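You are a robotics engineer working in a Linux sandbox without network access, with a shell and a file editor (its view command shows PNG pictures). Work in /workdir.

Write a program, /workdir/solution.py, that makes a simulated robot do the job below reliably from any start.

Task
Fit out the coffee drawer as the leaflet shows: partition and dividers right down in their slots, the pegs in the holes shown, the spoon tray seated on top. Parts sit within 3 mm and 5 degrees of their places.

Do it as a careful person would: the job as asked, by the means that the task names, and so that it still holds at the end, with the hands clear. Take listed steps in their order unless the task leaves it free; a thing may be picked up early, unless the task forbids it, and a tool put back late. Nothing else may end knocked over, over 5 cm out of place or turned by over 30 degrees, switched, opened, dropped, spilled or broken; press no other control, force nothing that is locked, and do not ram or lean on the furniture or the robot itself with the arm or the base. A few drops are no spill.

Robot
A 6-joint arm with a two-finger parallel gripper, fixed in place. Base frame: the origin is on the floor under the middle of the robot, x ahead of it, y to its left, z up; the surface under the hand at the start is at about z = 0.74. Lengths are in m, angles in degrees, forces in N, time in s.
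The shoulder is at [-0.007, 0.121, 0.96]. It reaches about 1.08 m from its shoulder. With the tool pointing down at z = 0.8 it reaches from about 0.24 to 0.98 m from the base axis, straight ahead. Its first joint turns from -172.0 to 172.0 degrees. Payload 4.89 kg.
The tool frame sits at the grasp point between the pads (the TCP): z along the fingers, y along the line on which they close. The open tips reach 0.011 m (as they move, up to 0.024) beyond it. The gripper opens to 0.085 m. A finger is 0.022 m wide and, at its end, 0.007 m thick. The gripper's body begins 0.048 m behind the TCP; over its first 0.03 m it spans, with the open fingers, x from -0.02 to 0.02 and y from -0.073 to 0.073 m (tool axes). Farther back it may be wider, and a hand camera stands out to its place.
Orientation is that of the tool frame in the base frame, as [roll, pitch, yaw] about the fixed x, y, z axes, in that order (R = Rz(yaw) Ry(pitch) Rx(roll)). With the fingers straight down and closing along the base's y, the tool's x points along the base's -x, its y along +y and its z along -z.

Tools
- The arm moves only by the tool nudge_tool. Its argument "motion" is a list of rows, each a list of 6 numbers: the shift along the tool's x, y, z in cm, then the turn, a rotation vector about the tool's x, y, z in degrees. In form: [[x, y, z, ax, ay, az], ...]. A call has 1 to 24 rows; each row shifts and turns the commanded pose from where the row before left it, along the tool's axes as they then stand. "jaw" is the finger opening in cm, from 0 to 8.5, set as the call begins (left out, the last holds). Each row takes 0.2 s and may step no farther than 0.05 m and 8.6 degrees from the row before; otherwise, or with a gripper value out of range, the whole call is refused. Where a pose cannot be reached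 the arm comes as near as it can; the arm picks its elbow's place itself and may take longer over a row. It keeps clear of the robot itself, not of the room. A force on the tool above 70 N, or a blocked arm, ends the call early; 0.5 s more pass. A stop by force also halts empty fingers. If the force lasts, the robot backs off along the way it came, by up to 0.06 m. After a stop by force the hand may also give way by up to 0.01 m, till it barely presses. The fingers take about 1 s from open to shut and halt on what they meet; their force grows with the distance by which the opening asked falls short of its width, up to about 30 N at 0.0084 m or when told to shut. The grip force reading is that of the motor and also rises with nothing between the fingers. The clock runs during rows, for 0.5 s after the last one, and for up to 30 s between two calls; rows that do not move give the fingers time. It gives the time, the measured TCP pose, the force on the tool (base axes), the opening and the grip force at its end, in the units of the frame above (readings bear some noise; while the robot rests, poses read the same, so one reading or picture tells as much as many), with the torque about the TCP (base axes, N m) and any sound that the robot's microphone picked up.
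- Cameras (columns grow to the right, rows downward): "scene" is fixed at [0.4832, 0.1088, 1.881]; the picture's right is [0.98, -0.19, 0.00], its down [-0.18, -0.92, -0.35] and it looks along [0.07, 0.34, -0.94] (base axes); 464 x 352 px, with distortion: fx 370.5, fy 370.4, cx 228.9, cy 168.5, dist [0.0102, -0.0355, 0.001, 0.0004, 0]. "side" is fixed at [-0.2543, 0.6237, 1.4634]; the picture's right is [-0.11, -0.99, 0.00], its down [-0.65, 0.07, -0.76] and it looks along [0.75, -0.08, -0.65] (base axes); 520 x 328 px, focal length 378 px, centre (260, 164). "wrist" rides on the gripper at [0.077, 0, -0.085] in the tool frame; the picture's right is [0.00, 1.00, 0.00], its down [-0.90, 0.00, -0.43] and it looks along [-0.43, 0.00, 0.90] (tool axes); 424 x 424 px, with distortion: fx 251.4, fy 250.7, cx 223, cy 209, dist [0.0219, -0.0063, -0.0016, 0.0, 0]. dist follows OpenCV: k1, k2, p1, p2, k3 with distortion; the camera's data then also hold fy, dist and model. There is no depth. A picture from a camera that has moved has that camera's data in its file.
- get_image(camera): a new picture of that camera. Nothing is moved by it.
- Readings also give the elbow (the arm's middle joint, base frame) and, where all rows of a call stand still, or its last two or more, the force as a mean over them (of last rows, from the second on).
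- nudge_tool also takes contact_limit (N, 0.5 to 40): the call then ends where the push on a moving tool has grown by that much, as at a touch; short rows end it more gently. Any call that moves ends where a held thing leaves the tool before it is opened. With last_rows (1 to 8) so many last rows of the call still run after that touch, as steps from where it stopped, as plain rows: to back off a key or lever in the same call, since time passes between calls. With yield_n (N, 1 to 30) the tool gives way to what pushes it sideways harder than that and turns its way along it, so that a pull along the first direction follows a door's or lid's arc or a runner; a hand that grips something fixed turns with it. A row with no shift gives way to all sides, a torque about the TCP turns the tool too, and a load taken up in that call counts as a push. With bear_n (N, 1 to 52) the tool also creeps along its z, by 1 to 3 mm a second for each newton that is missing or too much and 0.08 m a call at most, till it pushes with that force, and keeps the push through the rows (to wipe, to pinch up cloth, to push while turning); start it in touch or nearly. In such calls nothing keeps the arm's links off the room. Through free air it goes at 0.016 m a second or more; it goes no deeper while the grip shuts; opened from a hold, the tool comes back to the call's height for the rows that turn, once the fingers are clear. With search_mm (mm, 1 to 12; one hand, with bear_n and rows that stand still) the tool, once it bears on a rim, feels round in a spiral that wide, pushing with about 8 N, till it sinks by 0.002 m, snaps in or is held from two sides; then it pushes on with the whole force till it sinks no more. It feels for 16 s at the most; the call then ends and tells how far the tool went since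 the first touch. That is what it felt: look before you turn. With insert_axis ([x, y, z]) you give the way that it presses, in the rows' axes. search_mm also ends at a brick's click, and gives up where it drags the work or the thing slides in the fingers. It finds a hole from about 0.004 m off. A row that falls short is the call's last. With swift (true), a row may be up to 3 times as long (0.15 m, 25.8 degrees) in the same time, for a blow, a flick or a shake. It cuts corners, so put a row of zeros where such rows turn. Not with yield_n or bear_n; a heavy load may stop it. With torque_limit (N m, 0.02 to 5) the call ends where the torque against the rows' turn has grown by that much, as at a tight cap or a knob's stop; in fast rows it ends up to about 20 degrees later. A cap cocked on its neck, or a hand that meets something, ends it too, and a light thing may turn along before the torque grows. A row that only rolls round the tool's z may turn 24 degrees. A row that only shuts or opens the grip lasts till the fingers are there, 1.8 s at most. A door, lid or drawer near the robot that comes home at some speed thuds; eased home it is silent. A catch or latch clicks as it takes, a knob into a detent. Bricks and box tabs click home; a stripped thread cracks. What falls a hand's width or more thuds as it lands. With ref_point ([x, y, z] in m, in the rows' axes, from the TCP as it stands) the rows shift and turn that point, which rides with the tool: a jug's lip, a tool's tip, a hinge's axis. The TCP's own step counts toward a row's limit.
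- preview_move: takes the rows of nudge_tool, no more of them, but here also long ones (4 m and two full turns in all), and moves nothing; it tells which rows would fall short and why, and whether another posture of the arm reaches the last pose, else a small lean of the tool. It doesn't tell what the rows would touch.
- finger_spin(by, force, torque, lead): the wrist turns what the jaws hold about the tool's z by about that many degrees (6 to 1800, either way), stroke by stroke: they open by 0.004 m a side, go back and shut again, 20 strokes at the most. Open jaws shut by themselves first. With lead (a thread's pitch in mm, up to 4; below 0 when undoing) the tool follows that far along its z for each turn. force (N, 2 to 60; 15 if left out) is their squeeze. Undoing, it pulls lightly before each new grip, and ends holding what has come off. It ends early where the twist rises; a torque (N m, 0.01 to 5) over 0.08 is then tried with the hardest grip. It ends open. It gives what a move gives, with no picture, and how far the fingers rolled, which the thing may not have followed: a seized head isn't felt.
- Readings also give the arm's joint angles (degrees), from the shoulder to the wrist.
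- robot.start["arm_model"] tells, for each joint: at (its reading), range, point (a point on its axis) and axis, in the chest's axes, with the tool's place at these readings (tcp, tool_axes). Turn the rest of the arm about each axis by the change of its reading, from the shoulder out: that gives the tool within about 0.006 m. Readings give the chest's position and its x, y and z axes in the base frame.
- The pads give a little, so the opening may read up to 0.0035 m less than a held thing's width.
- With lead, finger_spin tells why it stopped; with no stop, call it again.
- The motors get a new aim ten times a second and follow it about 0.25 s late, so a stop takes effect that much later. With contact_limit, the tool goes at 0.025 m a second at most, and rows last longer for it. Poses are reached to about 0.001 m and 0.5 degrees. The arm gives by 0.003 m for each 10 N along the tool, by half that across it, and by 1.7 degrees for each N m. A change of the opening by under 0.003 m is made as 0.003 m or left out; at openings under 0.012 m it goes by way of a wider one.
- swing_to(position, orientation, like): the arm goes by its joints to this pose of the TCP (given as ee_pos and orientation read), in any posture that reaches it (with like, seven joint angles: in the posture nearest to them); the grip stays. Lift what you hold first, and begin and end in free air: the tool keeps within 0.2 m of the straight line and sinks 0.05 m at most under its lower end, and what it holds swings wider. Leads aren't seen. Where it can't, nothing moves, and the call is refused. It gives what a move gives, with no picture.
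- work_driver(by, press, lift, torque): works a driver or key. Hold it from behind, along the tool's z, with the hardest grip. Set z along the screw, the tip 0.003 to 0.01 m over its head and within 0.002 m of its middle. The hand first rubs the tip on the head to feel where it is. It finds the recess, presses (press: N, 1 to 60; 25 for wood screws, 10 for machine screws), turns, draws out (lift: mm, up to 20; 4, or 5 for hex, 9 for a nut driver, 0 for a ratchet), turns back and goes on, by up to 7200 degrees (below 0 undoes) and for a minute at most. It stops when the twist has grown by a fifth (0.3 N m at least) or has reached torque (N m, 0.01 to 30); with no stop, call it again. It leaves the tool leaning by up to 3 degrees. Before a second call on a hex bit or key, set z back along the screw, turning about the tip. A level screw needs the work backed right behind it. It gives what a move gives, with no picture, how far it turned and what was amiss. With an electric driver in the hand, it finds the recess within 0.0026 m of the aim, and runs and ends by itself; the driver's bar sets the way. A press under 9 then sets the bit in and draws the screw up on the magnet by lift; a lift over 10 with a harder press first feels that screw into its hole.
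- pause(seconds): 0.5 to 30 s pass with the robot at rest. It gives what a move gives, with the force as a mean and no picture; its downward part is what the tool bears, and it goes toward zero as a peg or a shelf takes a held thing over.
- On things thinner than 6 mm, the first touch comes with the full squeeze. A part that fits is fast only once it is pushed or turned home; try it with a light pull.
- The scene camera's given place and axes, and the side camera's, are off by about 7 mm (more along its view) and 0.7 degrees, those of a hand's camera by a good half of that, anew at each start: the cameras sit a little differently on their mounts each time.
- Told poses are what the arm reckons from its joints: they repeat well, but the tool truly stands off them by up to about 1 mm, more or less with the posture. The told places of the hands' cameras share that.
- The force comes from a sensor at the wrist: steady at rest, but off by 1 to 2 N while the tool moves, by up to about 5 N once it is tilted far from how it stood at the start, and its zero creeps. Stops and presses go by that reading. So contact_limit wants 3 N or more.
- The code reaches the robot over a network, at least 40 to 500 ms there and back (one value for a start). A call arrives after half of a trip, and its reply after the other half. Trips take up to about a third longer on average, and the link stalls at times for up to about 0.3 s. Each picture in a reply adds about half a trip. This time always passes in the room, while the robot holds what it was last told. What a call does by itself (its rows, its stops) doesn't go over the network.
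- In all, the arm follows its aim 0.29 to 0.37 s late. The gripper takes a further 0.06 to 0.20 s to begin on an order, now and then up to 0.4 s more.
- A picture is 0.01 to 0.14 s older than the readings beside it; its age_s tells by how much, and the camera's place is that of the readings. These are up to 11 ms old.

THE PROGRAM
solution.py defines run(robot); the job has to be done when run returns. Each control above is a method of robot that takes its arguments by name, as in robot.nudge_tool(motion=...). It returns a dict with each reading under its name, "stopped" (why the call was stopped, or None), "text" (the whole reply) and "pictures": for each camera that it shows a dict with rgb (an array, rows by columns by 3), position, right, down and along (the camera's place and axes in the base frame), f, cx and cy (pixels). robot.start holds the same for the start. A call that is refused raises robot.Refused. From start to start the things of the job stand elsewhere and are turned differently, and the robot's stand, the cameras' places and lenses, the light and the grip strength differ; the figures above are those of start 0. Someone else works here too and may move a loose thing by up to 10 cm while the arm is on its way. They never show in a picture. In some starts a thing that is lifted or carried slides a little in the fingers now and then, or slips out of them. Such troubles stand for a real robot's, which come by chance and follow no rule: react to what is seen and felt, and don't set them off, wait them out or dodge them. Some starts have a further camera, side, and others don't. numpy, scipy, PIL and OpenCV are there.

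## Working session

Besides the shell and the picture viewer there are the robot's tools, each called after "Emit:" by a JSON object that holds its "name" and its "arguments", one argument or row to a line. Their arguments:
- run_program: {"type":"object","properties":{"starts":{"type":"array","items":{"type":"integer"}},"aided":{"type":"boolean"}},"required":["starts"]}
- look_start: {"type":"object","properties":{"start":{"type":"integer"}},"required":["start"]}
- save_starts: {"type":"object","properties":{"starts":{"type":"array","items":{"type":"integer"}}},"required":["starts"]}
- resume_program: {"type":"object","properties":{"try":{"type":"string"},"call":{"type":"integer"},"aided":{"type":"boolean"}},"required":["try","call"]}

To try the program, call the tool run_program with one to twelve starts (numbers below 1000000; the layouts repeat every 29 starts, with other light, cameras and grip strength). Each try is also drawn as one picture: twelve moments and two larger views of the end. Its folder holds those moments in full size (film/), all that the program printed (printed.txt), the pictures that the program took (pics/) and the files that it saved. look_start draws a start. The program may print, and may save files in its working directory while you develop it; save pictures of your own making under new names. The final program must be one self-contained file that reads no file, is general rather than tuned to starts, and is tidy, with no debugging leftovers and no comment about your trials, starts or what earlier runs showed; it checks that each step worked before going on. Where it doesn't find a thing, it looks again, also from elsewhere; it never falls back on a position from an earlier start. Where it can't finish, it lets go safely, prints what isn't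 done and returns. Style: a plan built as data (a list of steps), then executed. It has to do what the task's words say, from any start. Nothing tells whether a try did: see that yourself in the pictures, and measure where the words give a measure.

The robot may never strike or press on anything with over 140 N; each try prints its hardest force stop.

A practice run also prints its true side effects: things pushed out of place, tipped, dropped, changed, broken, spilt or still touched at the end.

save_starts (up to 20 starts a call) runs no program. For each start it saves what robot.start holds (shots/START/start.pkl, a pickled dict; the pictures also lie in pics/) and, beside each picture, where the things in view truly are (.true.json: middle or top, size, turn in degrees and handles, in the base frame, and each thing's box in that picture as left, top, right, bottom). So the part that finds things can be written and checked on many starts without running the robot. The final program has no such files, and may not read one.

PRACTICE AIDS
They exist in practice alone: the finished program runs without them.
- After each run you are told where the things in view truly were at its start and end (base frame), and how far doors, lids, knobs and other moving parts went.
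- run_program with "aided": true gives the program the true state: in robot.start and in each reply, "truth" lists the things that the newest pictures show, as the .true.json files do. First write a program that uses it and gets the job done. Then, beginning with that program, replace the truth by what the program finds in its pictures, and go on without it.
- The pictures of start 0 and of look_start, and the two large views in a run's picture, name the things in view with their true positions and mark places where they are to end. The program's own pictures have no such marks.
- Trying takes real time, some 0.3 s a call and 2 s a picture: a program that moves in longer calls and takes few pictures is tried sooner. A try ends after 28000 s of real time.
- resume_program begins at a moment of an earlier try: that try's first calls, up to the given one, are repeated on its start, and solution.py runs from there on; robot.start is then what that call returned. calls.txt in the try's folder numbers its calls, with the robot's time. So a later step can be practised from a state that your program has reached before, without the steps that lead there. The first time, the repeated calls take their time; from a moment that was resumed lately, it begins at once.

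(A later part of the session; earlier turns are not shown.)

```bash
cd /workdir; cat src/50_cell.py src/55_grasp.py
```

```text
# ------------------------------------------------------------------------- moving and looking

CAMERA = np.array([0.077, 0.0, -0.085])
WORK_LAYER = Box.spanning((-2, 2), (-2, 2), (TABLE_Z, 0.812))


class Cell:
    """The arm, its hand camera and what is known to stand round it."""

    def __init__(self, robot):
        self.robot, self.arm, self.kinematics = robot, Arm(robot), Kinematics(robot.start)
        first = View(robot.start["pictures"]["wrist"])
        self.tool_from_camera = inv(first.told) @ self.arm.pose
        self.correction, self.tint = np.eye(4), None
        self.fixtures = {"unseen": [Box.spanning((-2, 2), (-2, 2), (TABLE_Z, 0.85))]}
        self.parts, self.held, self.shunned = [], None, []

    def boxes(self, *ignored):
        fixed = [box for name, boxes in self.fixtures.items() if name not in ignored for box in boxes]
        return fixed + [box for part in self.parts if part not in ignored for box in part.boxes]

    def spheres(self, gap=None):
        """The hand with what it holds, or the bare hand at a given opening."""
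        spheres = hand_spheres(round(self.arm.gap if gap is None else gap, 3))
        if self.held and gap is None:
            own = part_spheres(self.held.kind)
            spheres = np.vstack([spheres, np.c_[moved(self.held.pose, own[:, :3]), own[:, 3]]])
        return spheres

    def clearance(self, poses, gap=None, ignored=(), margin=0.05):
        return self.kinematics.clearance(poses, self.spheres(gap), self.boxes(*ignored), margin)

    def bearing(self, position):
        return self.kinematics.bearing(position)

    def hub(self, bearing):
        """A pose in free air between the robot and the work."""
        x, y = moved(turn(z=bearing), (0.48, 0, 0))[:2] + self.kinematics.base[:2]
        return hand_pose((x, y, 1.03), bearing)

    def route(self, goal, margin):
        """Waypoints of the shortest free way to goal, or None.  Long stretches are flown above the work."""
        nodes = [self.arm.aim, goal, self.hub((self.bearing(self.arm.aim[:3, 3]) + self.bearing(goal[:3, 3])) / 2)]
        for end in nodes[:2]:
            inward = shift(*moved(turn(z=self.bearing(end[:3, 3])), (-0.04, 0, 0)))
            nodes += [shift(z=rise) @ end for rise in (0.04, 0.08, 0.13, 0.2)]
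            nodes += [inward @ shift(z=rise) @ end for rise in (0.05, 0.11)]
            nodes += [shift(z=0.04) @ end @ shift(z=-0.08), self.hub(self.bearing(end[:3, 3]))]
        room, spheres, boxes = self.clearance(nodes), self.spheres(), self.boxes()
        lengths = np.array([[np.dot(apart(a, b), (1, 0.002)) + 0.05 for b in nodes] for a in nodes])
        lengths[:, room < -0.5] = np.inf

        def free(a, b):
            poses = between(nodes[a], nodes[b], 0.008, 2.5)
            needed = [max(room[end], -0.01) - 0.001 + 0.05 * norm(poses[:, :3, 3] - nodes[end][:3, 3], axis=1)
                      for end in (0, 1)]
            long = norm(nodes[a][:2, 3] - nodes[b][:2, 3]) > 0.09 or apart(nodes[a], nodes[b])[1] > 30
            gaps = self.kinematics.clearance(poses, spheres, boxes + [WORK_LAYER] * int(long))
            return (gaps >= np.minimum(np.minimum(*needed), margin)).all()

        queue, reached = [(0.0, [0])], set()
        while queue:
            length, path = heapq.heappop(queue)
            if path[-1] in reached or (len(path) > 1 and not free(*path[-2:])):
                continue
            if path[-1] == 1:
                return [nodes[k] for k in path[1:]]
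            reached.add(path[-1])
            for k in np.flatnonzero(np.isfinite(lengths[path[-1]])):
                heapq.heappush(queue, (length + lengths[path[-1], k], path + [int(k)]))
        return None

    def glide(self, *goals):
        if not self.arm.glide(*goals):
            raise Trouble(self.arm.reading["stopped"])

    def go(self, goal):
        waypoints = self.route(goal, 0.025) or self.route(goal, 0.003)
        if waypoints is None:
            self.shunned.append(goal)
            raise Trouble("there is no free way")
        self.glide(*waypoints)
        self.arm.retrim()

    def feel(self, goal, limit, step=0.004):
        """Tells whether the tool got to goal without a touch."""
        arrived = self.arm.feel(goal, limit, step)
        if not arrived and "as was asked" not in self.arm.reading["stopped"]:
            raise Trouble(self.arm.reading["stopped"])
        return arrived

    def touch(self, goal, limit):
        """Goes towards goal until the tool has twice been stopped at the same place; tells whether it was."""
        for _ in range(5):
            before = self.arm.pose
            if self.feel(goal, limit):
                return False
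            if apart(before, self.arm.pose)[0] < 0.002:
                break
        return True

    def look(self):
        view = View(self.robot.get_image(camera="wrist")["pictures"]["wrist"], self.tint, self.correction)
        view.tool = view.told @ self.tool_from_camera
        for box in hand_boxes(self.arm.gap):
            view.free[view.cover(box.at(view.tool).corners, 2)] = 0
        return view

    @staticmethod
    def viewpoint(target, heading, tilt, distance):
        """The tool pose that shows target from this distance, in the open part of the picture."""
        pose = hand_pose((0, 0, 0), heading, tilt)
        return shift(*target - moved(pose, CAMERA + distance * np.array([-0.23, 0, 0.973]))) @ pose

    def look_from(self, poses):
        """Takes a picture from the first of these poses that can be reached; None if there is none."""
        poses = np.array(poses)
        for pose in poses[self.clearance(poses) > 0.015]:
            if self.route(pose, 0.003):
                self.go(pose)
                return self.look()
        return None

    def look_at(self, target, heading, tilt, distance):
        """Looks at a point from as near the wished viewpoint as there is room for."""
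        changes = lattice(np.arange(-90, 91, 15), (-10, 0, 10, 20, 30, 40), (0, 0.03, 0.06, 0.1))
        changes = changes[np.argsort(norm(changes / (30, 10, 0.04), axis=1), kind="stable")]
        return self.look_from([self.viewpoint(target, *change + (heading, tilt, distance)) for change in changes])


# ------------------------------------------------------------------------------ choosing grips

LIFT, WAIT, LEAST_GAP, LEAN = 0.03, 0.05, 0.002, 11

Grip = namedtuple("Grip", "tool width opening cost")
Transfer = namedtuple("Transfer", "part grip turn place score")


def corner_drop(tilt):
    """How far the lower corner of a leaning finger tip lies below the tip's middle."""
    return 0.011 * abs(np.sin(np.radians(tilt)))


def grip_at(tip, tilt, width, play, cost):
    """A grip in a part's frame, with the middle of the finger tips at this point."""
    return Grip(hand_pose(tip, 0, tilt) @ shift(z=-tip_reach(width)), width, min(width + play, OPEN), cost)


def peg_grips():
    """Grips across a peg, from its head, its side or its pin's end."""
    width, top = 2 * PEG_RADIUS, PEG_BODY / 2
    for tilt, depth, play in product((0, 20, 25, *range(30, 181, 10)), (0.029, 0.020, 0.042), (0.022, 0.009)):
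        deep, shallow = 0.013 * np.sin(np.radians(tilt)), 0.009 - corner_drop(90 - tilt)
        cost = tilt / 10 + abs(depth - 0.029) * 100 + 2 * (play < 0.02)
        for sign in (1, -1)[:1 + (tilt % 180 > 0)]:
            yield grip_at((sign * deep, 0, top - depth), sign * tilt, width, play, cost)
            if 40 <= tilt <= 140:
                yield grip_at((sign * shallow, 0, top - depth), sign * tilt, width, play, cost + 0.5)


def spare_peg_grips():
    """Shallow grips across a peg, and grips from head to pin."""
    for tilt, along, past, sign in product(range(50, 131, 10), (0, -0.018, 0.018), (0.0055, 0.003), (1, -1)):
        tip = (sign * (past - corner_drop(90 - tilt)), 0, along)
        yield grip_at(tip, sign * tilt, 2 * PEG_RADIUS, 0.009, 15 + 100 * abs(along) - 500 * past)
    for aside, past in product((0, -0.004, 0.004, -0.008, 0.008), (0.0085, 0.006, 0.003)):
        grip = grip_at((aside, 0, -past), 0, PEG_BODY + PIN_LENGTH, 0.012, 18 + 200 * abs(aside) - 400 * past)
        yield grip._replace(tool=shift(z=-PIN_LENGTH / 2) @ turn(x=90) @ grip.tool)


@cache
def fitting_grips(kind):
    """The ways to hold a part so that it can be fitted."""
    (length, _, top), width = kind.half, kind.size[1]
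    if kind is PEG:
        return list(peg_grips())
    if kind in RACK_ORDER:
        return [grip_at((0.088 - length, 0, top - depth), 0, width, 0.014, -100 * depth) for depth in (0.026, 0.020)]
    return [grip_at((along, 0, top - 0.016 + corner_drop(tilt)), tilt, width, 0.016,
                    abs(tilt) / 10 + abs(along + 0.016) * 50)
            for tilt, along in product((0, 15, -15, 25, -25, 35, -35), (-0.016, -0.045, -0.075, 0.04, 0.075))]


@cache
def all_grips(kind):
    """The ways to hold a part at all.  A flat one is taken from any side, across its faces or its edges."""
    if kind is PEG:
        return fitting_grips(kind) + list(spare_peg_grips())
    grips, boxes = [], Part(kind, np.eye(4)).boxes
    tilts, shares = range(-90, 91, 10), np.linspace(-1, 1, 9)
    for roll in (0, 90, 180, 270):
        length, width, height = abs(turn(x=roll)[:3, :3] @ kind.size).round(5)
        depths = (0.024, 0.014) if height > 0.03 else height + np.array([0.007, -0.001, -0.0025])
        for tilt, share, (rank, depth), play in product(tilts, shares, enumerate(depths), (0.022, 0.010)):
            if depth < 0.01 and abs(share) > 1 - rank / 4:
                continue
            tip = (share * (length / 2 - 0.018), 0, height / 2 - depth + corner_drop(tilt))
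            cost = abs(tilt) / 30 + abs(share) * (2 if depth > 0.01 else 8) + 2 * rank + 2 * (play < 0.02)
            grip = grip_at(tip, tilt, width, play, cost)
            grip = grip._replace(tool=turn(x=roll) @ grip.tool)
            spheres = hand_spheres(width)
            if all((box.distance(moved(grip.tool, spheres[:, :3])) > spheres[:, 3] - 0.0005).all() for box in boxes):
                grips.append(grip)
    return grips


def approach(tools):
    """Where the hand waits before it closes in on a part: back along its fingers and a little higher."""
    poses, across, along = np.array(tools), tools[..., :3, 1], tools[..., :3, 2]
    poses[..., :3, 3] += 0.012 * (UP - across * across[..., 2:]) - 0.035 * along
    return poses


def hand_merits(cell, part, poses, grips):
    """For each pose of a part and each grip of one width and opening, how well the hand can come and go."""
    tools = (poses[:, None] @ np.array([grip.tool for grip in grips])).reshape(-1, 4, 4)
    gaps = np.where((tools[:, 2, 2] < -0.2) & (abs(tools[:, 2, 1]) < (0.4 if part.kind is PEG else 0.8)), 0.01, 0)
    for other, hands in product(cell.shunned, (tools, approach(tools), shift(z=WAIT) @ tools)):
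        gaps[norm((hands - other)[:, :3] * (0.04, 0.04, 0.04, 1), axis=(1, 2)) < 0.02] = 0
    _, width, opening, _ = grips[0]
    for gap, hands in ((opening, tools), (width, tools), (opening, approach(tools)), (width, shift(z=LIFT) @ tools)):
        good = gaps > LEAST_GAP
        gaps[good] = np.minimum(gaps[good], cell.clearance(hands[good], gap, [part], 0.01))
    headings = np.degrees(np.arctan2(-tools[:, 1, 0], -tools[:, 0, 0])) - cell.bearing(tools[:, :3, 3].T)
    flatness = np.maximum(tools[:, 2, 2] + 0.6, 0)
    merits = 400 * gaps - 6 * abs(tools[:, 2, 1]) - 10 * flatness - abs(wrapped(headings)) / 300
    return np.where(gaps > LEAST_GAP, merits, -np.inf).reshape(len(poses), -1)


def grouped(grips):
    groups = {}
    for grip in grips:
        groups.setdefault((grip.width, grip.opening), []).append(grip)
    return groups.values()


def plan_transfer(cell, part, places, grips=fitting_grips, start=None):
    """The best way to take a part, from where it is or from start, and set it down at one of these poses, or None."""
    transfers = []
    for group in grouped(grips(part.kind)):
        picks = hand_merits(cell, part, (part.pose if start is None else start) @ part.kind.turns, group)
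        usable = np.isfinite(picks.max(0))
        if usable.any() and len(places):
            group, picks = [grip for grip, good in zip(group, usable) if good], picks[:, usable]
            puts = hand_merits(cell, part, places, group)
            scores = picks.max(0) + puts.max(0) - [grip.cost for grip in group]
            k = scores.argmax()
            spin, place = part.kind.turns[picks[:, k].argmax()], places[puts[:, k].argmax()]
            transfers.append(Transfer(part, group[k], spin, place, scores[k]))
    return max((each for each in transfers if np.isfinite(each.score)), key=lambda each: each.score, default=None)


def drag_offsets(cell, part, drawer):
    """The ways in which a part can be drawn aside, first those that leave it easiest to take."""
    points = moved(part.pose, part_spheres(part.kind)[:, :3])
    walls = [wall for wall in cell.boxes(part) if wall.corners[:, 2].max() > points[:, 2].min()]

    def gaps(offset):
        return np.min([wall.distance(points + offset) for wall in walls], axis=0)

    def slides(offset):
        least = min(gaps(0).min(), 0.003) - 0.003
        end = moved(inv(drawer @ PLATE_GROUND.pose), part.pose[:3, 3] + offset)
        safe = norm(offset) < 0.05 or (abs(end) < PLATE_GROUND.half - 0.09)[:2].all()
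        return safe and all(gaps(way).min() > least - 0.05 * norm(way) for way in np.linspace(0, offset, 12))

    def worth(offset):
        poses = shift(*offset) @ part.pose @ part.kind.turns
        ease = max((hand_merits(cell, part, poses, group) - [grip.cost for grip in group]).max()
                   for group in grouped(all_grips(part.kind)))
        room = np.log(np.clip(gaps(offset), 0.001, 0.03)).mean()
        return 3 * room + max(ease - 30 * norm(offset), 30 * norm(offset) - 25)

    offsets = np.vstack([ring(length, 0, 12) for length in (0.02, 0.04, 0.07, 0.11, 0.16)]) @ drawer[:3, :3].T
    return sorted(filter(slides, offsets), key=worth, reverse=True) or offsets[:12]


def plan_drag(cell, part, drawer):
    """Where the shut fingers can press on a part and which way to draw it, or None."""
    box = part.kind.box.at(part.pose)
    spots = moved(part.pose, lattice(*(np.outer(box.half, (0, -0.4, 0.4, -0.8, 0.8)) * (box.half[:, None] > 0.02))))
    tops = [spot + 0.2 * UP * (1 - box.entry(spot + 0.2 * UP, spot)) for spot in np.unique(spots, axis=0)]
    tops.sort(key=lambda top: norm((top - part.pose[:3, 3])[:2]))
    asides = [0 * UP, *ring(0.005, 0, 4) @ drawer[:3, :3].T]
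    tools = np.array([hand_pose(top + aside + corner_drop(tilt) * UP, yaw_of(drawer) + heading, tilt)
                      for tilt, top, aside, heading in product((0, 20, 40), tops, asides, range(0, 360, 30))])
    tools = tools @ shift(z=-tip_reach(0))
    tools = tools[cell.clearance(tools, 0, [part], 0.005) > LEAST_GAP]
    for other in cell.shunned:
        tools = tools[norm((tools - other)[:, :3, 3], axis=1) > 0.01]
    for offset in drag_offsets(cell, part, drawer):
        gaps = np.min([cell.clearance(shift(*way) @ tools, 0, [part], 0.005)
                       for way in (0.03 * UP, *np.linspace(offset / 5, offset, 5))], axis=0)
        if gaps.max(initial=0) > LEAST_GAP:
            return tools[(gaps > LEAST_GAP).argmax()], offset
    return None


def stances_on_table(kind):
    """How a part can rest on the table; from the first of these ways it can be fitted."""
    if kind is PEG:
        return [PEG_LYING, shift(z=TABLE_Z + PEG_BODY / 2) @ turn(x=180)]
    parts = [Part(kind, turn(x=roll)) for roll in (0, 90, 180, 270)]
    return [shift(z=TABLE_Z - min(box.corners[:, 2].min() for box in part.boxes)) @ part.pose for part in parts]


def stances_on_panel(kind):
    """How a flat part can stand on its end, leaning on the drawer's front, in the drawer's frame."""
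    foot = -0.139 - (PANEL_Z - TABLE_Z) * np.tan(np.radians(LEAN))
    upright = shift(y=-kind.half.min(), z=kind.half[0]) @ turn(z=90 * (kind is TRAY))
    return [shift(x, foot, TABLE_Z) @ turn(x=-LEAN) @ upright @ turn(z=spin) @ turn(y=end)
            for x, spin, end in product((-0.25, -0.22, 0.04, 0.07), (0, 180), (90, -90)) if kind is not PEG]
```

```bash
cd /workdir; cat src/60_survey.py
```

```text
# ------------------------------------------------------------------------ keeping track of things

# Viewpoints in the drawer's frame: x, y, heading, tilt, distance.
HOLE_VIEWS = ((0, 0, 180, 0, 0.21), (0, 0, 135, 25, 0.22), (0, 0, 90, 0, 0.30), (0, 0, 90, 22, 0.23),
              (0, 0, 45, 25, 0.22), (0, 0, 0, 0, 0.21), (0, 0, 0, -15, 0.28))
RACK_VIEWS = ((-0.47, -0.03, 90, 0, 0.40), (-0.47, 0.0, 150, 10, 0.38))
LOOSE_VIEWS = ((0.25, -0.12, 90, 0, 0.37), (0.27, -0.08, 20, 15, 0.36), (0.27, 0.10, 20, 15, 0.36),
               (0.29, 0.10, 90, 5, 0.37), (0.22, 0.18, 100, 25, 0.35))
WAY_VIEWS = ((-0.25, -0.06, 165, 15, 0.40), (-0.20, -0.06, 90, -8, 0.42), (-0.30, -0.08, 90, 25, 0.42))
SEARCH_SPOTS = ((0.3, -0.15), (0.3, 0.15), (0, 0), (0, -0.27), (-0.25, 0), (-0.3, -0.27), (-0.5, 0))
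RACK_AREA, LOOSE_AREA = ((-0.62, -0.36), (-0.25, 0.22)), ((0.11, 0.50), (-0.34, 0.36))
WAY_AREA, SEARCH_AREA = ((-0.66, 0.08), (-0.38, 0.25)), ((-0.17, 0.17), (-0.17, 0.17))
LEAST_MERIT, SURE_MERIT = 0.3, 0.45


class Bench:
    """Finds the drawer, the things round it and the parts, and finds parts again that have moved."""

    def __init__(self, cell):
        self.cell, self.drawer, self.rack, self.fitted = cell, None, None, {}
        self.earlier_views, self.earlier_plates, self.doubted = [], [], []
        self.wary = True

    def loose(self, *kinds):
        return [part for part in self.cell.parts if part.kind in kinds and part not in self.fitted.values()]

    def others(self, part):
        return [other for other in self.cell.parts if other is not part]

    def screens(self, *ignored):
        """What may stand between the camera and a part."""
        parts = [part for part in self.cell.parts if part.kind.colour != "red" and part not in ignored]
        boxes = placed(WALL_BOXES, self.drawer) + self.cell.fixtures["leaflet"]
        return boxes + [box for part in parts for box in part.boxes]

    def sweep(self, spots, z=TABLE_Z):
        views = [self.cell.look_at(moved(self.drawer, (x, y, z)), yaw_of(self.drawer) + heading, tilt, distance)
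                 for x, y, heading, tilt, distance in spots]
        return self.usable(views)

    def usable(self, views):
        """The views that could be taken, without what the hand holds."""
        views, held = [view for view in views if view], self.cell.held
        if not views:
            raise Trouble("there is no room to look")
        for view in views if held else ():
            view.free[view.cover(moved(view.tool @ held.pose, held.outline), 4)] = 0
        return views

    def survey(self):
        """Until the leaflet is found, all the room behind the drawer counts as taken."""
        cell = self.cell
        self.drawer = self.sight_drawer()
        cell.fixtures["leaflet"] = [Box.spanning((-0.40, 0.17), (0.13, 0.5), (TABLE_Z, 1.1)).at(self.drawer)]
        self.measure_drawer()
        self.locate_leaflet()
        self.locate_rack(self.sweep(RACK_VIEWS))
        self.locate_loose(self.sweep(LOOSE_VIEWS))
        del cell.fixtures["unseen"]

    def sight_drawer(self):
        """A first idea of the drawer's frame, from the fixed camera or else from the hand's."""
        cell, base = self.cell, self.cell.kinematics.base
        scene = View(cell.robot.start["pictures"]["scene"])
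        drawer = find_drawer(scene, base, 20)
        aim = cell.bearing(scene.on_plane(scene.centre[None], TABLE_Z)[0])
        for offset in (-40, 40):
            if drawer is None:
                cell.go(cell.hub(aim + offset))
                drawer = find_drawer(View(cell.robot.get_image(camera="scene")["pictures"]["scene"]), base, 16)
        for offset in (0, 15, -15, 30, -30, 45):
            if drawer is None:
                cell.go(shift(z=0.08) @ cell.hub(aim + offset) @ shift(x=-0.12) @ turn(y=-10))
                drawer = find_drawer(cell.look(), base, 16)
        if drawer is None:
            raise GiveUp("the drawer is not to be seen")
        return drawer

    def measure_drawer(self):
        """Finds the drawer's frame exactly, and with it how the hand camera sits."""
        for _ in range(3):
            views = self.sweep(HOLE_VIEWS, BOARD_Z)
            frames = [find_drawer(view, self.cell.kinematics.base, 22) for view in views]
            frames = [frame for frame in frames if frame is not None]
            if not frames:
                continue
            self.drawer = min(frames, key=lambda frame: sum(apart(frame, other)[0] for other in frames))
            mount, drawer, misfit = calibrate(views, self.drawer)
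            note("cal", len(frames), pp(mount), pp(drawer), misfit)
            if len(frames) > 1 and len(views) > 4 and misfit < 0.6:
                self.cell.correction = mount
                return self.set_drawer(level_pose(*drawer[:2, 3], 0, yaw_of(drawer)))
        raise GiveUp("the drawer's holes are not to be seen")

    def locate_leaflet(self):
        for heading in (90, 70, 110):
            leaflet = find_leaflet(self.sweep([(-0.1, 0.25, heading, 48, 0.45)], 0.95), self.drawer)
            if leaflet is not None:
                self.cell.fixtures["leaflet"] = placed(LEAFLET_BOXES, leaflet)
                return

    def locate_rack(self, views):
        """Finds the rack and the plates that are left in it."""
        cell = self.cell
        cell.tint = views[0].tint
        slots = [slot for slot in range(len(RACK_ORDER)) if PLAN[slot].label not in self.fitted]
        yaws = np.arange(0, 360, 2)
        if self.rack is not None:
            yaws = yaw_of(inv(self.drawer) @ self.rack) + np.arange(-60, 61, 2)
        rack, score = search(views, rack_patches(slots), self.drawer, *RACK_AREA, yaws)
        note("rack", pp(inv(self.drawer) @ rack), score)
        if score < 0.4:
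            raise Trouble("the rack is not to be seen")
        self.rack = rack
        cell.fixtures.update(rack=[RACK_BASE.at(rack)], rails=placed(RACK_RAILS, rack))
        for plate in self.loose(*RACK_ORDER):
            cell.parts.remove(plate)
        cell.parts += filter(None, (find_racked(views, rack, slot) for slot in slots))

    def track_drawer(self, views):
        """Follows the drawer if it has moved."""
        boxes = self.screens() + [box for part in self.fitted.values() for box in part.boxes]
        fit = fit_pose(views, self.drawer, HOLE_OUTLINES, (0.003, 0.003, 0, 0, 0, 1), (4, 2, 2), boxes)
        note("track", pp(inv(self.drawer) @ fit.pose), fit.support, fit.count)
        if fit.support < 0.6 or np.dot(apart(self.drawer, fit.pose), (1, 0.002)) > 0.0018:
            self.relocate_drawer()

    def relocate_drawer(self):
        views = self.sweep(HOLE_VIEWS[::2], BOARD_Z)
        starts = [self.drawer] + [find_drawer(view, self.cell.kinematics.base, 16) for view in views]
        fit = max((fit_pose(views, start, HOLE_OUTLINES, (0.003, 0.003, 0, 0, 0, 1), (6, 3, 2, 2),
                            placed(WALL_BOXES, start)) for start in starts if start is not None),
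                  key=lambda fit: fit.merit)
        note("RELOCATE", pp(inv(self.drawer) @ fit.pose), fit.support, fit.count)
        if fit.support > 0.5 and fit.count > 150:
            self.set_drawer(fit.pose)

    def set_drawer(self, drawer):
        for part in self.fitted.values():
            part.pose = drawer @ inv(self.drawer) @ part.pose
        self.drawer, self.cell.fixtures["drawer"] = drawer, placed(DRAWER_BOXES, drawer)

    def still_there(self, view, part):
        """Where a view shows a part that was known before; None if it has gone."""
        fit = refine([view], part, self.others(part), self.screens(part))
        note("seen", part.kind.name, pp(inv(part.pose) @ fit.pose), fit.support, fit.count)
        return fit.pose if fit.support > 0.55 and fit.count >= 40 else None

    def doubt(self, part):
        """Forgets a part that was not seen from above; the second time at one place, looks from all round."""
        again = any(norm(part.pose[:3, 3] - point) < 0.01 for point in self.doubted)
        self.doubted.append(part.pose[:3, 3].copy())
        if again:
            self.follow(part)
        else:
            self.cell.parts.remove(part)

    def missing(self, kind):
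        return sum(step.kind is kind for step in PLAN) - sum(part.kind is kind for part in self.cell.parts)

    def locate_loose(self, views):
        """Finds the block, the tray and the pegs as they are laid out."""
        parts, where = self.cell.parts, (views, self.drawer, LOOSE_AREA)
        parts += filter(None, [find_block(*where, self.screens())])
        parts += filter(None, [find_tray(*where, parts, self.screens())])
        parts += find_pegs(*where, parts, self.screens(), self.missing(PEG))
        note("\n".join(f"loose {part.kind.name} {pp(inv(self.drawer) @ part.pose)}" for part in self.loose(BLOCK, TRAY, PEG)))

    # --- finding parts again

    def photograph_way(self):
        """Takes pictures of where a plate will be carried, from which to tell where it lies if it falls."""
        x, y, _ = moved(inv(self.drawer), self.rack[:3, 3])
        self.cell.arm.set_gap(OPEN)
        over_rack = (x + 0.04, 0.7 * y, 90, -8, 0.42), (x + 0.02, 0.7 * y, 20, 15, 0.40)
        self.earlier_views = self.sweep(WAY_VIEWS + over_rack)
        self.earlier_plates = self.loose(*RACK_ORDER)

    def look_round(self, point):
        bearing = self.cell.bearing(point)
        self.cell.arm.set_gap(OPEN)
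        views = [self.cell.look_at(np.r_[point[:2], max(point[2], BOARD_Z)], bearing + heading, tilt, 0.33)
                 for heading, tilt in ((-80, 14), (0, -12), (0, 25), (80, 14))]
        return self.usable(views)

    def hunt_in(self, views, kind):
        """A hunt by colour, in which the leaflet and the room round the table do not count."""
        boxes, leaflet = self.cell.boxes("rails"), self.cell.fixtures["leaflet"][0]
        table = (PLATE_GROUND if kind in RACK_ORDER else LOOSE_GROUND).at(self.drawer)
        for view in views:
            ahead = view.eye + view.rays(view.pixels)
            view.free[np.isfinite(leaflet.entry(view.eye, ahead)) | np.isinf(table.entry(view.eye, ahead))] = 0
        return Hunt(kind, [Clues(view, boxes).by_colour(kind, self.cell.parts) for view in views], boxes)

    def follow(self, part, leeway=0 * UP):
        """Looks from all round at a part whose pose is only roughly known; forgets it if it is not there."""
        parts, kind = self.cell.parts, part.kind
        views = self.look_round(part.pose[:3, 3])
        parts.remove(part)
        starts = np.array([shift(*way) @ part.pose for way in np.linspace(-leeway, leeway, 20)])
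        pose, merit = self.hunt_in(views, kind).run(starts)
        if kind not in RACK_ORDER:
            fit = refine(views, Part(kind, pose), parts, self.screens(), (0.003, 0.003, 0.003, 5, 5, 5), (4, 3, 2, 2))
            pose, merit = fit.pose, merit * (fit.support > 0.4)
        note("FOUND" if merit > LEAST_MERIT else "NOT FOUND", kind.name, pp(inv(self.drawer) @ pose), merit, pp(pose))
        if merit > LEAST_MERIT:
            parts.append(settled(kind, pose))
            parts[-1].astray |= self.over_drawer(pose[:3, 3])
        return merit > LEAST_MERIT

    def confirm(self, kind, pose, merit, sure):
        """Tells whether a close look bears out a pose from a wide hunt.  Unsure ones wait for a second search."""
        note("HUNT", kind.name, pp(inv(self.drawer) @ pose), merit, sure)
        if merit < 0.6 * LEAST_MERIT or (self.wary and not sure):
            return False
        self.cell.parts.append(Part(kind, pose))
        return self.follow(self.cell.parts[-1])

    def over_drawer(self, point):
        return FLOOR_BOX.at(self.drawer).distance(np.r_[point[:2], FLOOR_Z]) < 0.005

    def find_again(self, kind, near):
        """Looks for the missing parts of a kind round a point first, then all over the table."""
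        spots = [near, *moved(self.drawer, np.insert(SEARCH_SPOTS, 2, TABLE_Z, 1))]
        searches = [partial(self.search_round, spot, [kind] if kind in RACK_ORDER else [TRAY, PEG]) for spot in spots]
        if kind in RACK_ORDER:
            off_way = moved(inv(self.drawer), near)[0] > 0 and not self.over_drawer(near)
            searches.insert(int(off_way), self.find_plates)
        for look in searches:
            look()
            if not self.missing(kind):
                self.wary = True
                return
        self.wary = False
        raise Trouble(f"a {kind.name} is not to be found")

    def find_plates(self):
        """Looks for the missing plates in the rack, then wherever the pictures have changed."""
        self.locate_rack(self.look_round(self.rack[:3, 3]))
        kinds = [kind for kind in dict.fromkeys(RACK_ORDER) for _ in range(self.missing(kind))]
        if not kinds:
            return
        gone = [plate for plate in self.earlier_plates
                if all(apart(plate.pose, other.pose)[0] > 0.004 for other in self.loose(plate.kind))]
        pairs = [(self.cell.look_from([earlier.tool]), earlier) for earlier in self.earlier_views]
        for kind in kinds if pairs else ():
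            boxes = self.cell.boxes("rails")
            hunt = Hunt(kind, [Clues(view, boxes).by_change(earlier, gone) for view, earlier in pairs if view], boxes)
            pose, merit = hunt.run(hunt.seeds(self.drawer, WAY_AREA))
            self.confirm(kind, pose, merit, merit > SURE_MERIT)

    def search_round(self, spot, kinds):
        """Looks by their colour for missing parts of these kinds round a spot."""
        views, where = self.look_round(np.r_[spot[:2], BOARD_Z]), (shift(*spot[:2]), SEARCH_AREA)
        self.check_loose(views)
        if PEG in kinds and not self.loose(BLOCK):
            self.cell.parts += filter(None, [find_block(views, *where, self.screens())])
        for kind in kinds:
            while self.missing(kind):
                hunt = self.hunt_in(views, kind)
                pose, merit = hunt.run(hunt.seeds(*where))
                if not self.confirm(kind, pose, merit, kind not in RACK_ORDER or hunt.area_merit(pose) > 0.35):
                    break

    def check_loose(self, views):
        """Forgets the things on the table that these views show to have gone."""
        for part in self.loose(BLOCK, TRAY, PEG):
            fit = refine(views, part, self.others(part), self.screens(part))
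            if fit.count > 60 and fit.support > 0.5:
                part.pose = fit.pose
            elif sum(view.sees(part.pose[None, :3, 3], self.screens(part))[0] for view in views) > 1:
                self.cell.parts.remove(part)
```

```bash
cd /workdir; cat src/65_hand.py
```

```text
# ------------------------------------------------------------------ taking, holding and leaving


class Hand:
    """Takes parts, watches how they sit in the fingers, and lets them go."""

    def __init__(self, bench):
        self.bench, self.cell, self.arm = bench, bench.cell, bench.cell.arm
        self.grip = self.origin = None
        self.last_seen = self.arm.pose[:3, 3]

    def take(self, transfer):
        cell, arm, part, grip = self.cell, self.arm, transfer.part, transfer.grip
        note("take", part.kind.name, pp(grip.tool), grip.opening, transfer.score)
        self.last_seen = part.pose[:3, 3].copy()
        arm.set_gap(grip.opening)
        tool = self.close_in(part, transfer.turn @ grip.tool)
        arrived = cell.feel(tool, 6, 0.005) or cell.feel(tool, 4, 0.005)
        if not arrived and apart(tool, arm.pose)[0] > (0.005 if part.astray else 0.002):
            self.give_up(tool, f"the hand met something on its way to the {part.kind.name}")
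        arm.set_gap(grip.width - 0.012 if grip.width > 0.03 else 0)
        cell.parts.remove(part)
        if abs(arm.gap - grip.width) > 0.004:
            self.give_up(tool, f"the fingers missed the {part.kind.name}", grip.opening)
        self.grip, self.origin, cell.held = grip, part.pose @ transfer.turn, Part(part.kind, inv(grip.tool))
        self.slide_to(inv(arm.pose) @ self.origin)
        if part.astray and not cell.feel(shift(z=LIFT) @ arm.aim, 20):
            cell.feel(tool, 6)
            cell.held = None
            self.give_up(tool, f"the {part.kind.name} is stuck", grip.opening)
        self.lift_clear()

    def give_up(self, tool, why, opening=None):
        """Leaves a grip that has not worked, so as not to try it again."""
        if opening:
            self.arm.set_gap(opening)
        self.cell.shunned.append(tool)
        self.cell.glide(approach(tool))
        raise Trouble(why)

    def lift_clear(self):
        """Raises the hand straight up until what it holds is out of any slot."""
        poses = np.array([shift(z=rise) @ self.tool_for(self.origin) for rise in np.arange(LIFT, 0.11, 0.01)])
        self.cell.glide(poses[(self.cell.clearance(poses) > LEAST_GAP).argmax()])

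    def close_in(self, part, hold):
        """Comes near a part, looking at it first from clear above and then from close by."""
        cell = self.cell
        near, spheres = approach(part.pose @ hold), cell.spheres()
        if part.astray:
            cell.go(near)
            return part.pose @ hold
        rise = RIM_Z - (moved(near, spheres[:, :3])[:, 2] - spheres[:, 3]).min()
        for height in [rise, 0] if rise > 0.012 and cell.clearance(shift(z=rise) @ near)[0] > 0 else [0]:
            cell.go(shift(z=height) @ approach(part.pose @ hold))
            pose = self.bench.still_there(cell.look(), part)
            if pose is None:
                self.bench.doubt(part)
                raise Trouble(f"the {part.kind.name} is not where it was")
            part.pose = pose
            if cell.clearance(pose @ hold, ignored=[part])[0] < 0:
                raise Trouble(f"the {part.kind.name} has moved out of reach")
        return part.pose @ hold

    def slide_to(self, pose):
        """Takes the held part to sit as near this pose in the tool's frame as the pads allow."""
        held = self.cell.held
        change = pose @ inv(held.pose)
        held.pose = shift(change[0, 3], 0, change[2, 3]) @ turn(y=turn_of(change)[1]) @ held.pose

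    def check_hold(self):
        """Looks how the part sits in the fingers.  Of a plate the camera tells only how far along it is held."""
        cell, held, view = self.cell, self.cell.held, self.cell.look()
        avoid = {view: red_cover(view, cell.parts, 1)} if held.kind.colour == "red" else None
        down = view.tool[:3, :3].T @ -UP
        freedom, starts, least = (0.003, 0.002, 0, 0, 0, 1), [held.pose], 0.002
        if held.kind not in RACK_ORDER:
            freedom, least = (0.005, 0.002, 0.006, 0, 5, 1), 0.003
            starts += [shift(*0.007 * down) @ turn(y=angle) @ held.pose for angle in (-8, 0, 8)]
        fits = [fit_pose([view], start, silhouette(held.kind), freedom, (10, 5, 2, 2), carried=True, avoid=avoid)
                for start in starts]
        fit = max(fits, key=lambda fit: fit.merit + 5 * (fit is fits[0]))
        slide = inv(held.pose) @ fit.pose
        note("inhand", pp(slide), fit.support, fit.count)
        if fit.support > 0.6 and (np.hypot(*slide[(0, 2), 3]) > least or abs(turn_of(slide)[1]) > 4):
            self.slide_to(fit.pose)
            note("SLID")

    def tool_for(self, pose):
        """The tool pose that brings the held part to this pose."""
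        return pose @ inv(self.cell.held.pose)

    @property
    def part_pose(self):
        return self.arm.pose @ self.cell.held.pose

    def let_go(self):
        cell, arm = self.cell, self.arm
        part = Part(cell.held.kind, self.part_pose)
        arm.set_gap(self.grip.opening)
        cell.held, self.last_seen = None, part.pose[:3, 3].copy()
        cell.parts.append(part)
        cell.glide(approach(arm.aim))
        return part

    def set_down(self, place):
        """Lowers the held part until it bears, leaves it there and looks how it has come to rest."""
        kind = self.cell.held.kind
        self.cell.go(shift(z=WAIT) @ self.tool_for(place))
        self.cell.touch(shift(z=-0.012) @ self.tool_for(place), 4 if kind is PEG else 6)
        part = self.let_go()
        if kind is BLOCK:
            part.pose = place
        else:
            self.bench.follow(part)

    def drag(self, part, tool, offset):
        """Presses the shut fingers on a part, draws it aside and looks where it has got to."""
        cell, arm = self.cell, self.arm
        note("DRAG", part.kind.name, pp(inv(self.bench.drawer) @ tool), offset)
        cell.shunned.append(tool)
        arm.set_gap(0)
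        cell.go(shift(z=LIFT) @ tool)
        if cell.touch(shift(z=-0.01) @ tool, 4):
            arm.follow(between(arm.aim, shift(*offset) @ arm.aim, 0.003), bear_n=8)
            arm.aim = arm.pose
        cell.glide(shift(z=LIFT) @ arm.aim)
        part.pose = shift(*offset / 2) @ part.pose
        self.last_seen = part.pose[:3, 3].copy()
        self.bench.follow(part, offset / 2)

    def note_loss(self):
        """Forgets a part that has left the fingers; tells whether one has."""
        cell, arm = self.cell, self.arm
        arm.rest()
        lost = cell.held is not None and abs(arm.gap - self.grip.width) > 0.004
        if lost:
            note("LOST", cell.held.kind.name, pp(inv(self.bench.drawer) @ self.part_pose))
            self.last_seen, cell.held = self.part_pose[:3, 3], None
        return lost


# -------------------------------------------------------------------------------------- fitting

GIVE, HOME = 0.0003, 0.003

# The heights above its seat from which a part is felt in, and those at which side loads are eased.
FUNNEL = (0.082, 0.071, 0.069, 0.067, 0.065, 0.062, 0.054, 0.030)
STAGES = {PARTITION: FUNNEL, LONG: FUNNEL, CROSS: (0.084, 0.058, 0.043, 0.028, 0.018), PEG: (0.020,), TRAY: (0.026,)}


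class Fitter:
    """Feels the held part into its place."""

    def __init__(self, hand):
        self.hand, self.cell, self.arm = hand, hand.cell, hand.arm

    def insert(self, place):
        """Tells whether the part went to this place in the drawer; if not, it is left held above it."""
        hand, cell, kind = self.hand, self.cell, self.cell.held.kind
        for attempt in range(3):
            if attempt == 2:
                hand.bench.relocate_drawer()
            goal = hand.bench.drawer @ place
            if kind is PEG:
                self.sound(goal)
            else:
                if kind in RACK_ORDER:
                    self.level()
                cell.go(shift(z=STAGES[kind][0] + 0.022) @ hand.tool_for(goal))
                hand.check_hold()
            if self.feel_in(goal):
                return True
            cell.glide(shift(z=STAGES[kind][0] + 0.04 + (goal - hand.part_pose)[2, 3]) @ self.arm.aim)
        return False

    def level(self):
        """Presses the held plate on a flat top of the drawer, so that it sits square and at a known depth."""
        hand, cell, kind = self.hand, self.cell, self.cell.held.kind
        top = level_pose(LANE_X, -0.127, PANEL_Z, 0) if kind is CROSS else level_pose(-0.2815, 0, RIM_Z, 90)
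        rest = hand.bench.drawer @ top @ shift(z=kind.half[2])
        cell.go(shift(z=0.045) @ hand.tool_for(rest))
        if cell.feel(shift(z=-0.015) @ hand.tool_for(rest), 10):
            self.met_nothing()
        note("level", pp(inv(rest) @ hand.part_pose), self.arm.reading["wrist_force"])
        hand.slide_to(inv(self.arm.pose) @ rest @ shift(x=(inv(rest) @ hand.part_pose)[0, 3]))
        cell.glide(shift(z=LIFT) @ self.arm.aim)

    def sound(self, place):
        """Touches the board beside the hole with the held peg, to learn how far it stands out of the fingers."""
        hand, cell = self.hand, self.cell
        asides = lattice((-0.5, 0.5), (-0.5, 0.5), 0) @ hand.bench.drawer[:3, :3].T * HOLE_PITCH
        rests = np.array([shift(*aside + PIN_LENGTH * UP) @ place for aside in asides])
        rest = rests[cell.clearance(hand.tool_for(rests), self.arm.gap).argmax()]
        cell.go(shift(z=0.030) @ hand.tool_for(rest))
        if not cell.touch(shift(z=-0.012) @ hand.tool_for(rest), 4):
            self.met_nothing()
        note("sound", (hand.part_pose - rest)[2, 3] * 1000)
        hand.slide_to(inv(self.arm.pose) @ shift(z=(rest - hand.part_pose)[2, 3]) @ hand.part_pose)
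        cell.glide(shift(z=0.025) @ self.arm.aim)

    def met_nothing(self):
        self.hand.bench.relocate_drawer()
        raise Trouble("the drawer was not where it was expected")

    def feel_in(self, place):
        arm, kind = self.arm, self.cell.held.kind
        (hover, *stages), seat = STAGES[kind], self.hand.tool_for(place)
        self.cell.glide(shift(z=hover + 0.016) @ seat)
        arm.retrim()
        if not self.cell.feel(shift(z=hover) @ seat, 6):
            return False
        zero = arm.load
        if kind is CROSS:
            seat = self.butt_against_partition(place)
        for stage in stages:
            seat, arrived = self.ease_to(seat, stage, zero)
            if not arrived:
                self.hand.slide_to(inv(seat) @ place)
                return False
        self.cell.feel(shift(z=-0.008) @ seat, 12 if stages else 5)
        note("lowered", [0, 0], (arm.pose - seat)[2, 3] * 1000)
        if (arm.pose - seat)[2, 3] < HOME or stages:
            return (arm.pose - seat)[2, 3] < HOME
        arm.rest(2, bear_n=10, search_mm=7, insert_axis=[float(value) for value in -arm.aim[2, :3]])
        note("SEARCH", pp(inv(seat) @ arm.pose), arm.reading["stopped"])
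        if "left the tool" in str(arm.reading["stopped"]):
            raise Trouble(arm.reading["stopped"])
        return (arm.pose - seat)[2, 3] < HOME or (kind is TRAY and "it sank" in str(arm.reading["stopped"]))

    def butt_against_partition(self, place):
        """Dips the divider's end below the partition's top, touches the partition, and levels it there."""
        corner = shift(CROSS.half[0], 0, -CROSS.half[2])

        def dipped(gap, height, pitch=5):
            return self.hand.tool_for(place @ corner @ shift(-gap, 0, height) @ turn(y=pitch) @ inv(corner))

        self.cell.glide(dipped(0.005, 0.080))
        self.cell.feel(dipped(0.005, 0.064), 4)
        self.cell.feel(dipped(-0.005, 0.064), 3, 0.001)
        gap = -(inv(place @ corner) @ self.hand.part_pose @ corner)[0, 3] + 0.0001
        note("butt", gap * 1000)
        self.cell.feel(dipped(gap + 0.0003, 0.066, 0), 6)
        return self.hand.tool_for(place @ shift(x=-gap))

    def ease_to(self, seat, height, zero):
        """Lowers a plate to this height, giving way to side loads: the eased seat, and whether it got there."""
        for _ in range(4):
            arrived = self.cell.feel(shift(z=height) @ seat, 6)
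            load = self.arm.load - zero
            note("  stage", height, arrived, round((self.arm.pose - seat)[2, 3] * 1000, 1), (seat[:3, :3].T @ load[:3]).round(1), (seat[:3, :3].T @ load[3:]).round(2))
            side = load[:3] * (1, 1, 0)
            if norm(side) < 1.4 and abs(load[5]) < 0.1:
                break
            give = GIVE * side * (1 + 1 / max(norm(side), 1))
            seat = shift(*seat[:3, 3] + give) @ turn(z=3 * load[5]) @ shift(*-seat[:3, 3]) @ seat
        return seat, arrived and load[2] < 4
```

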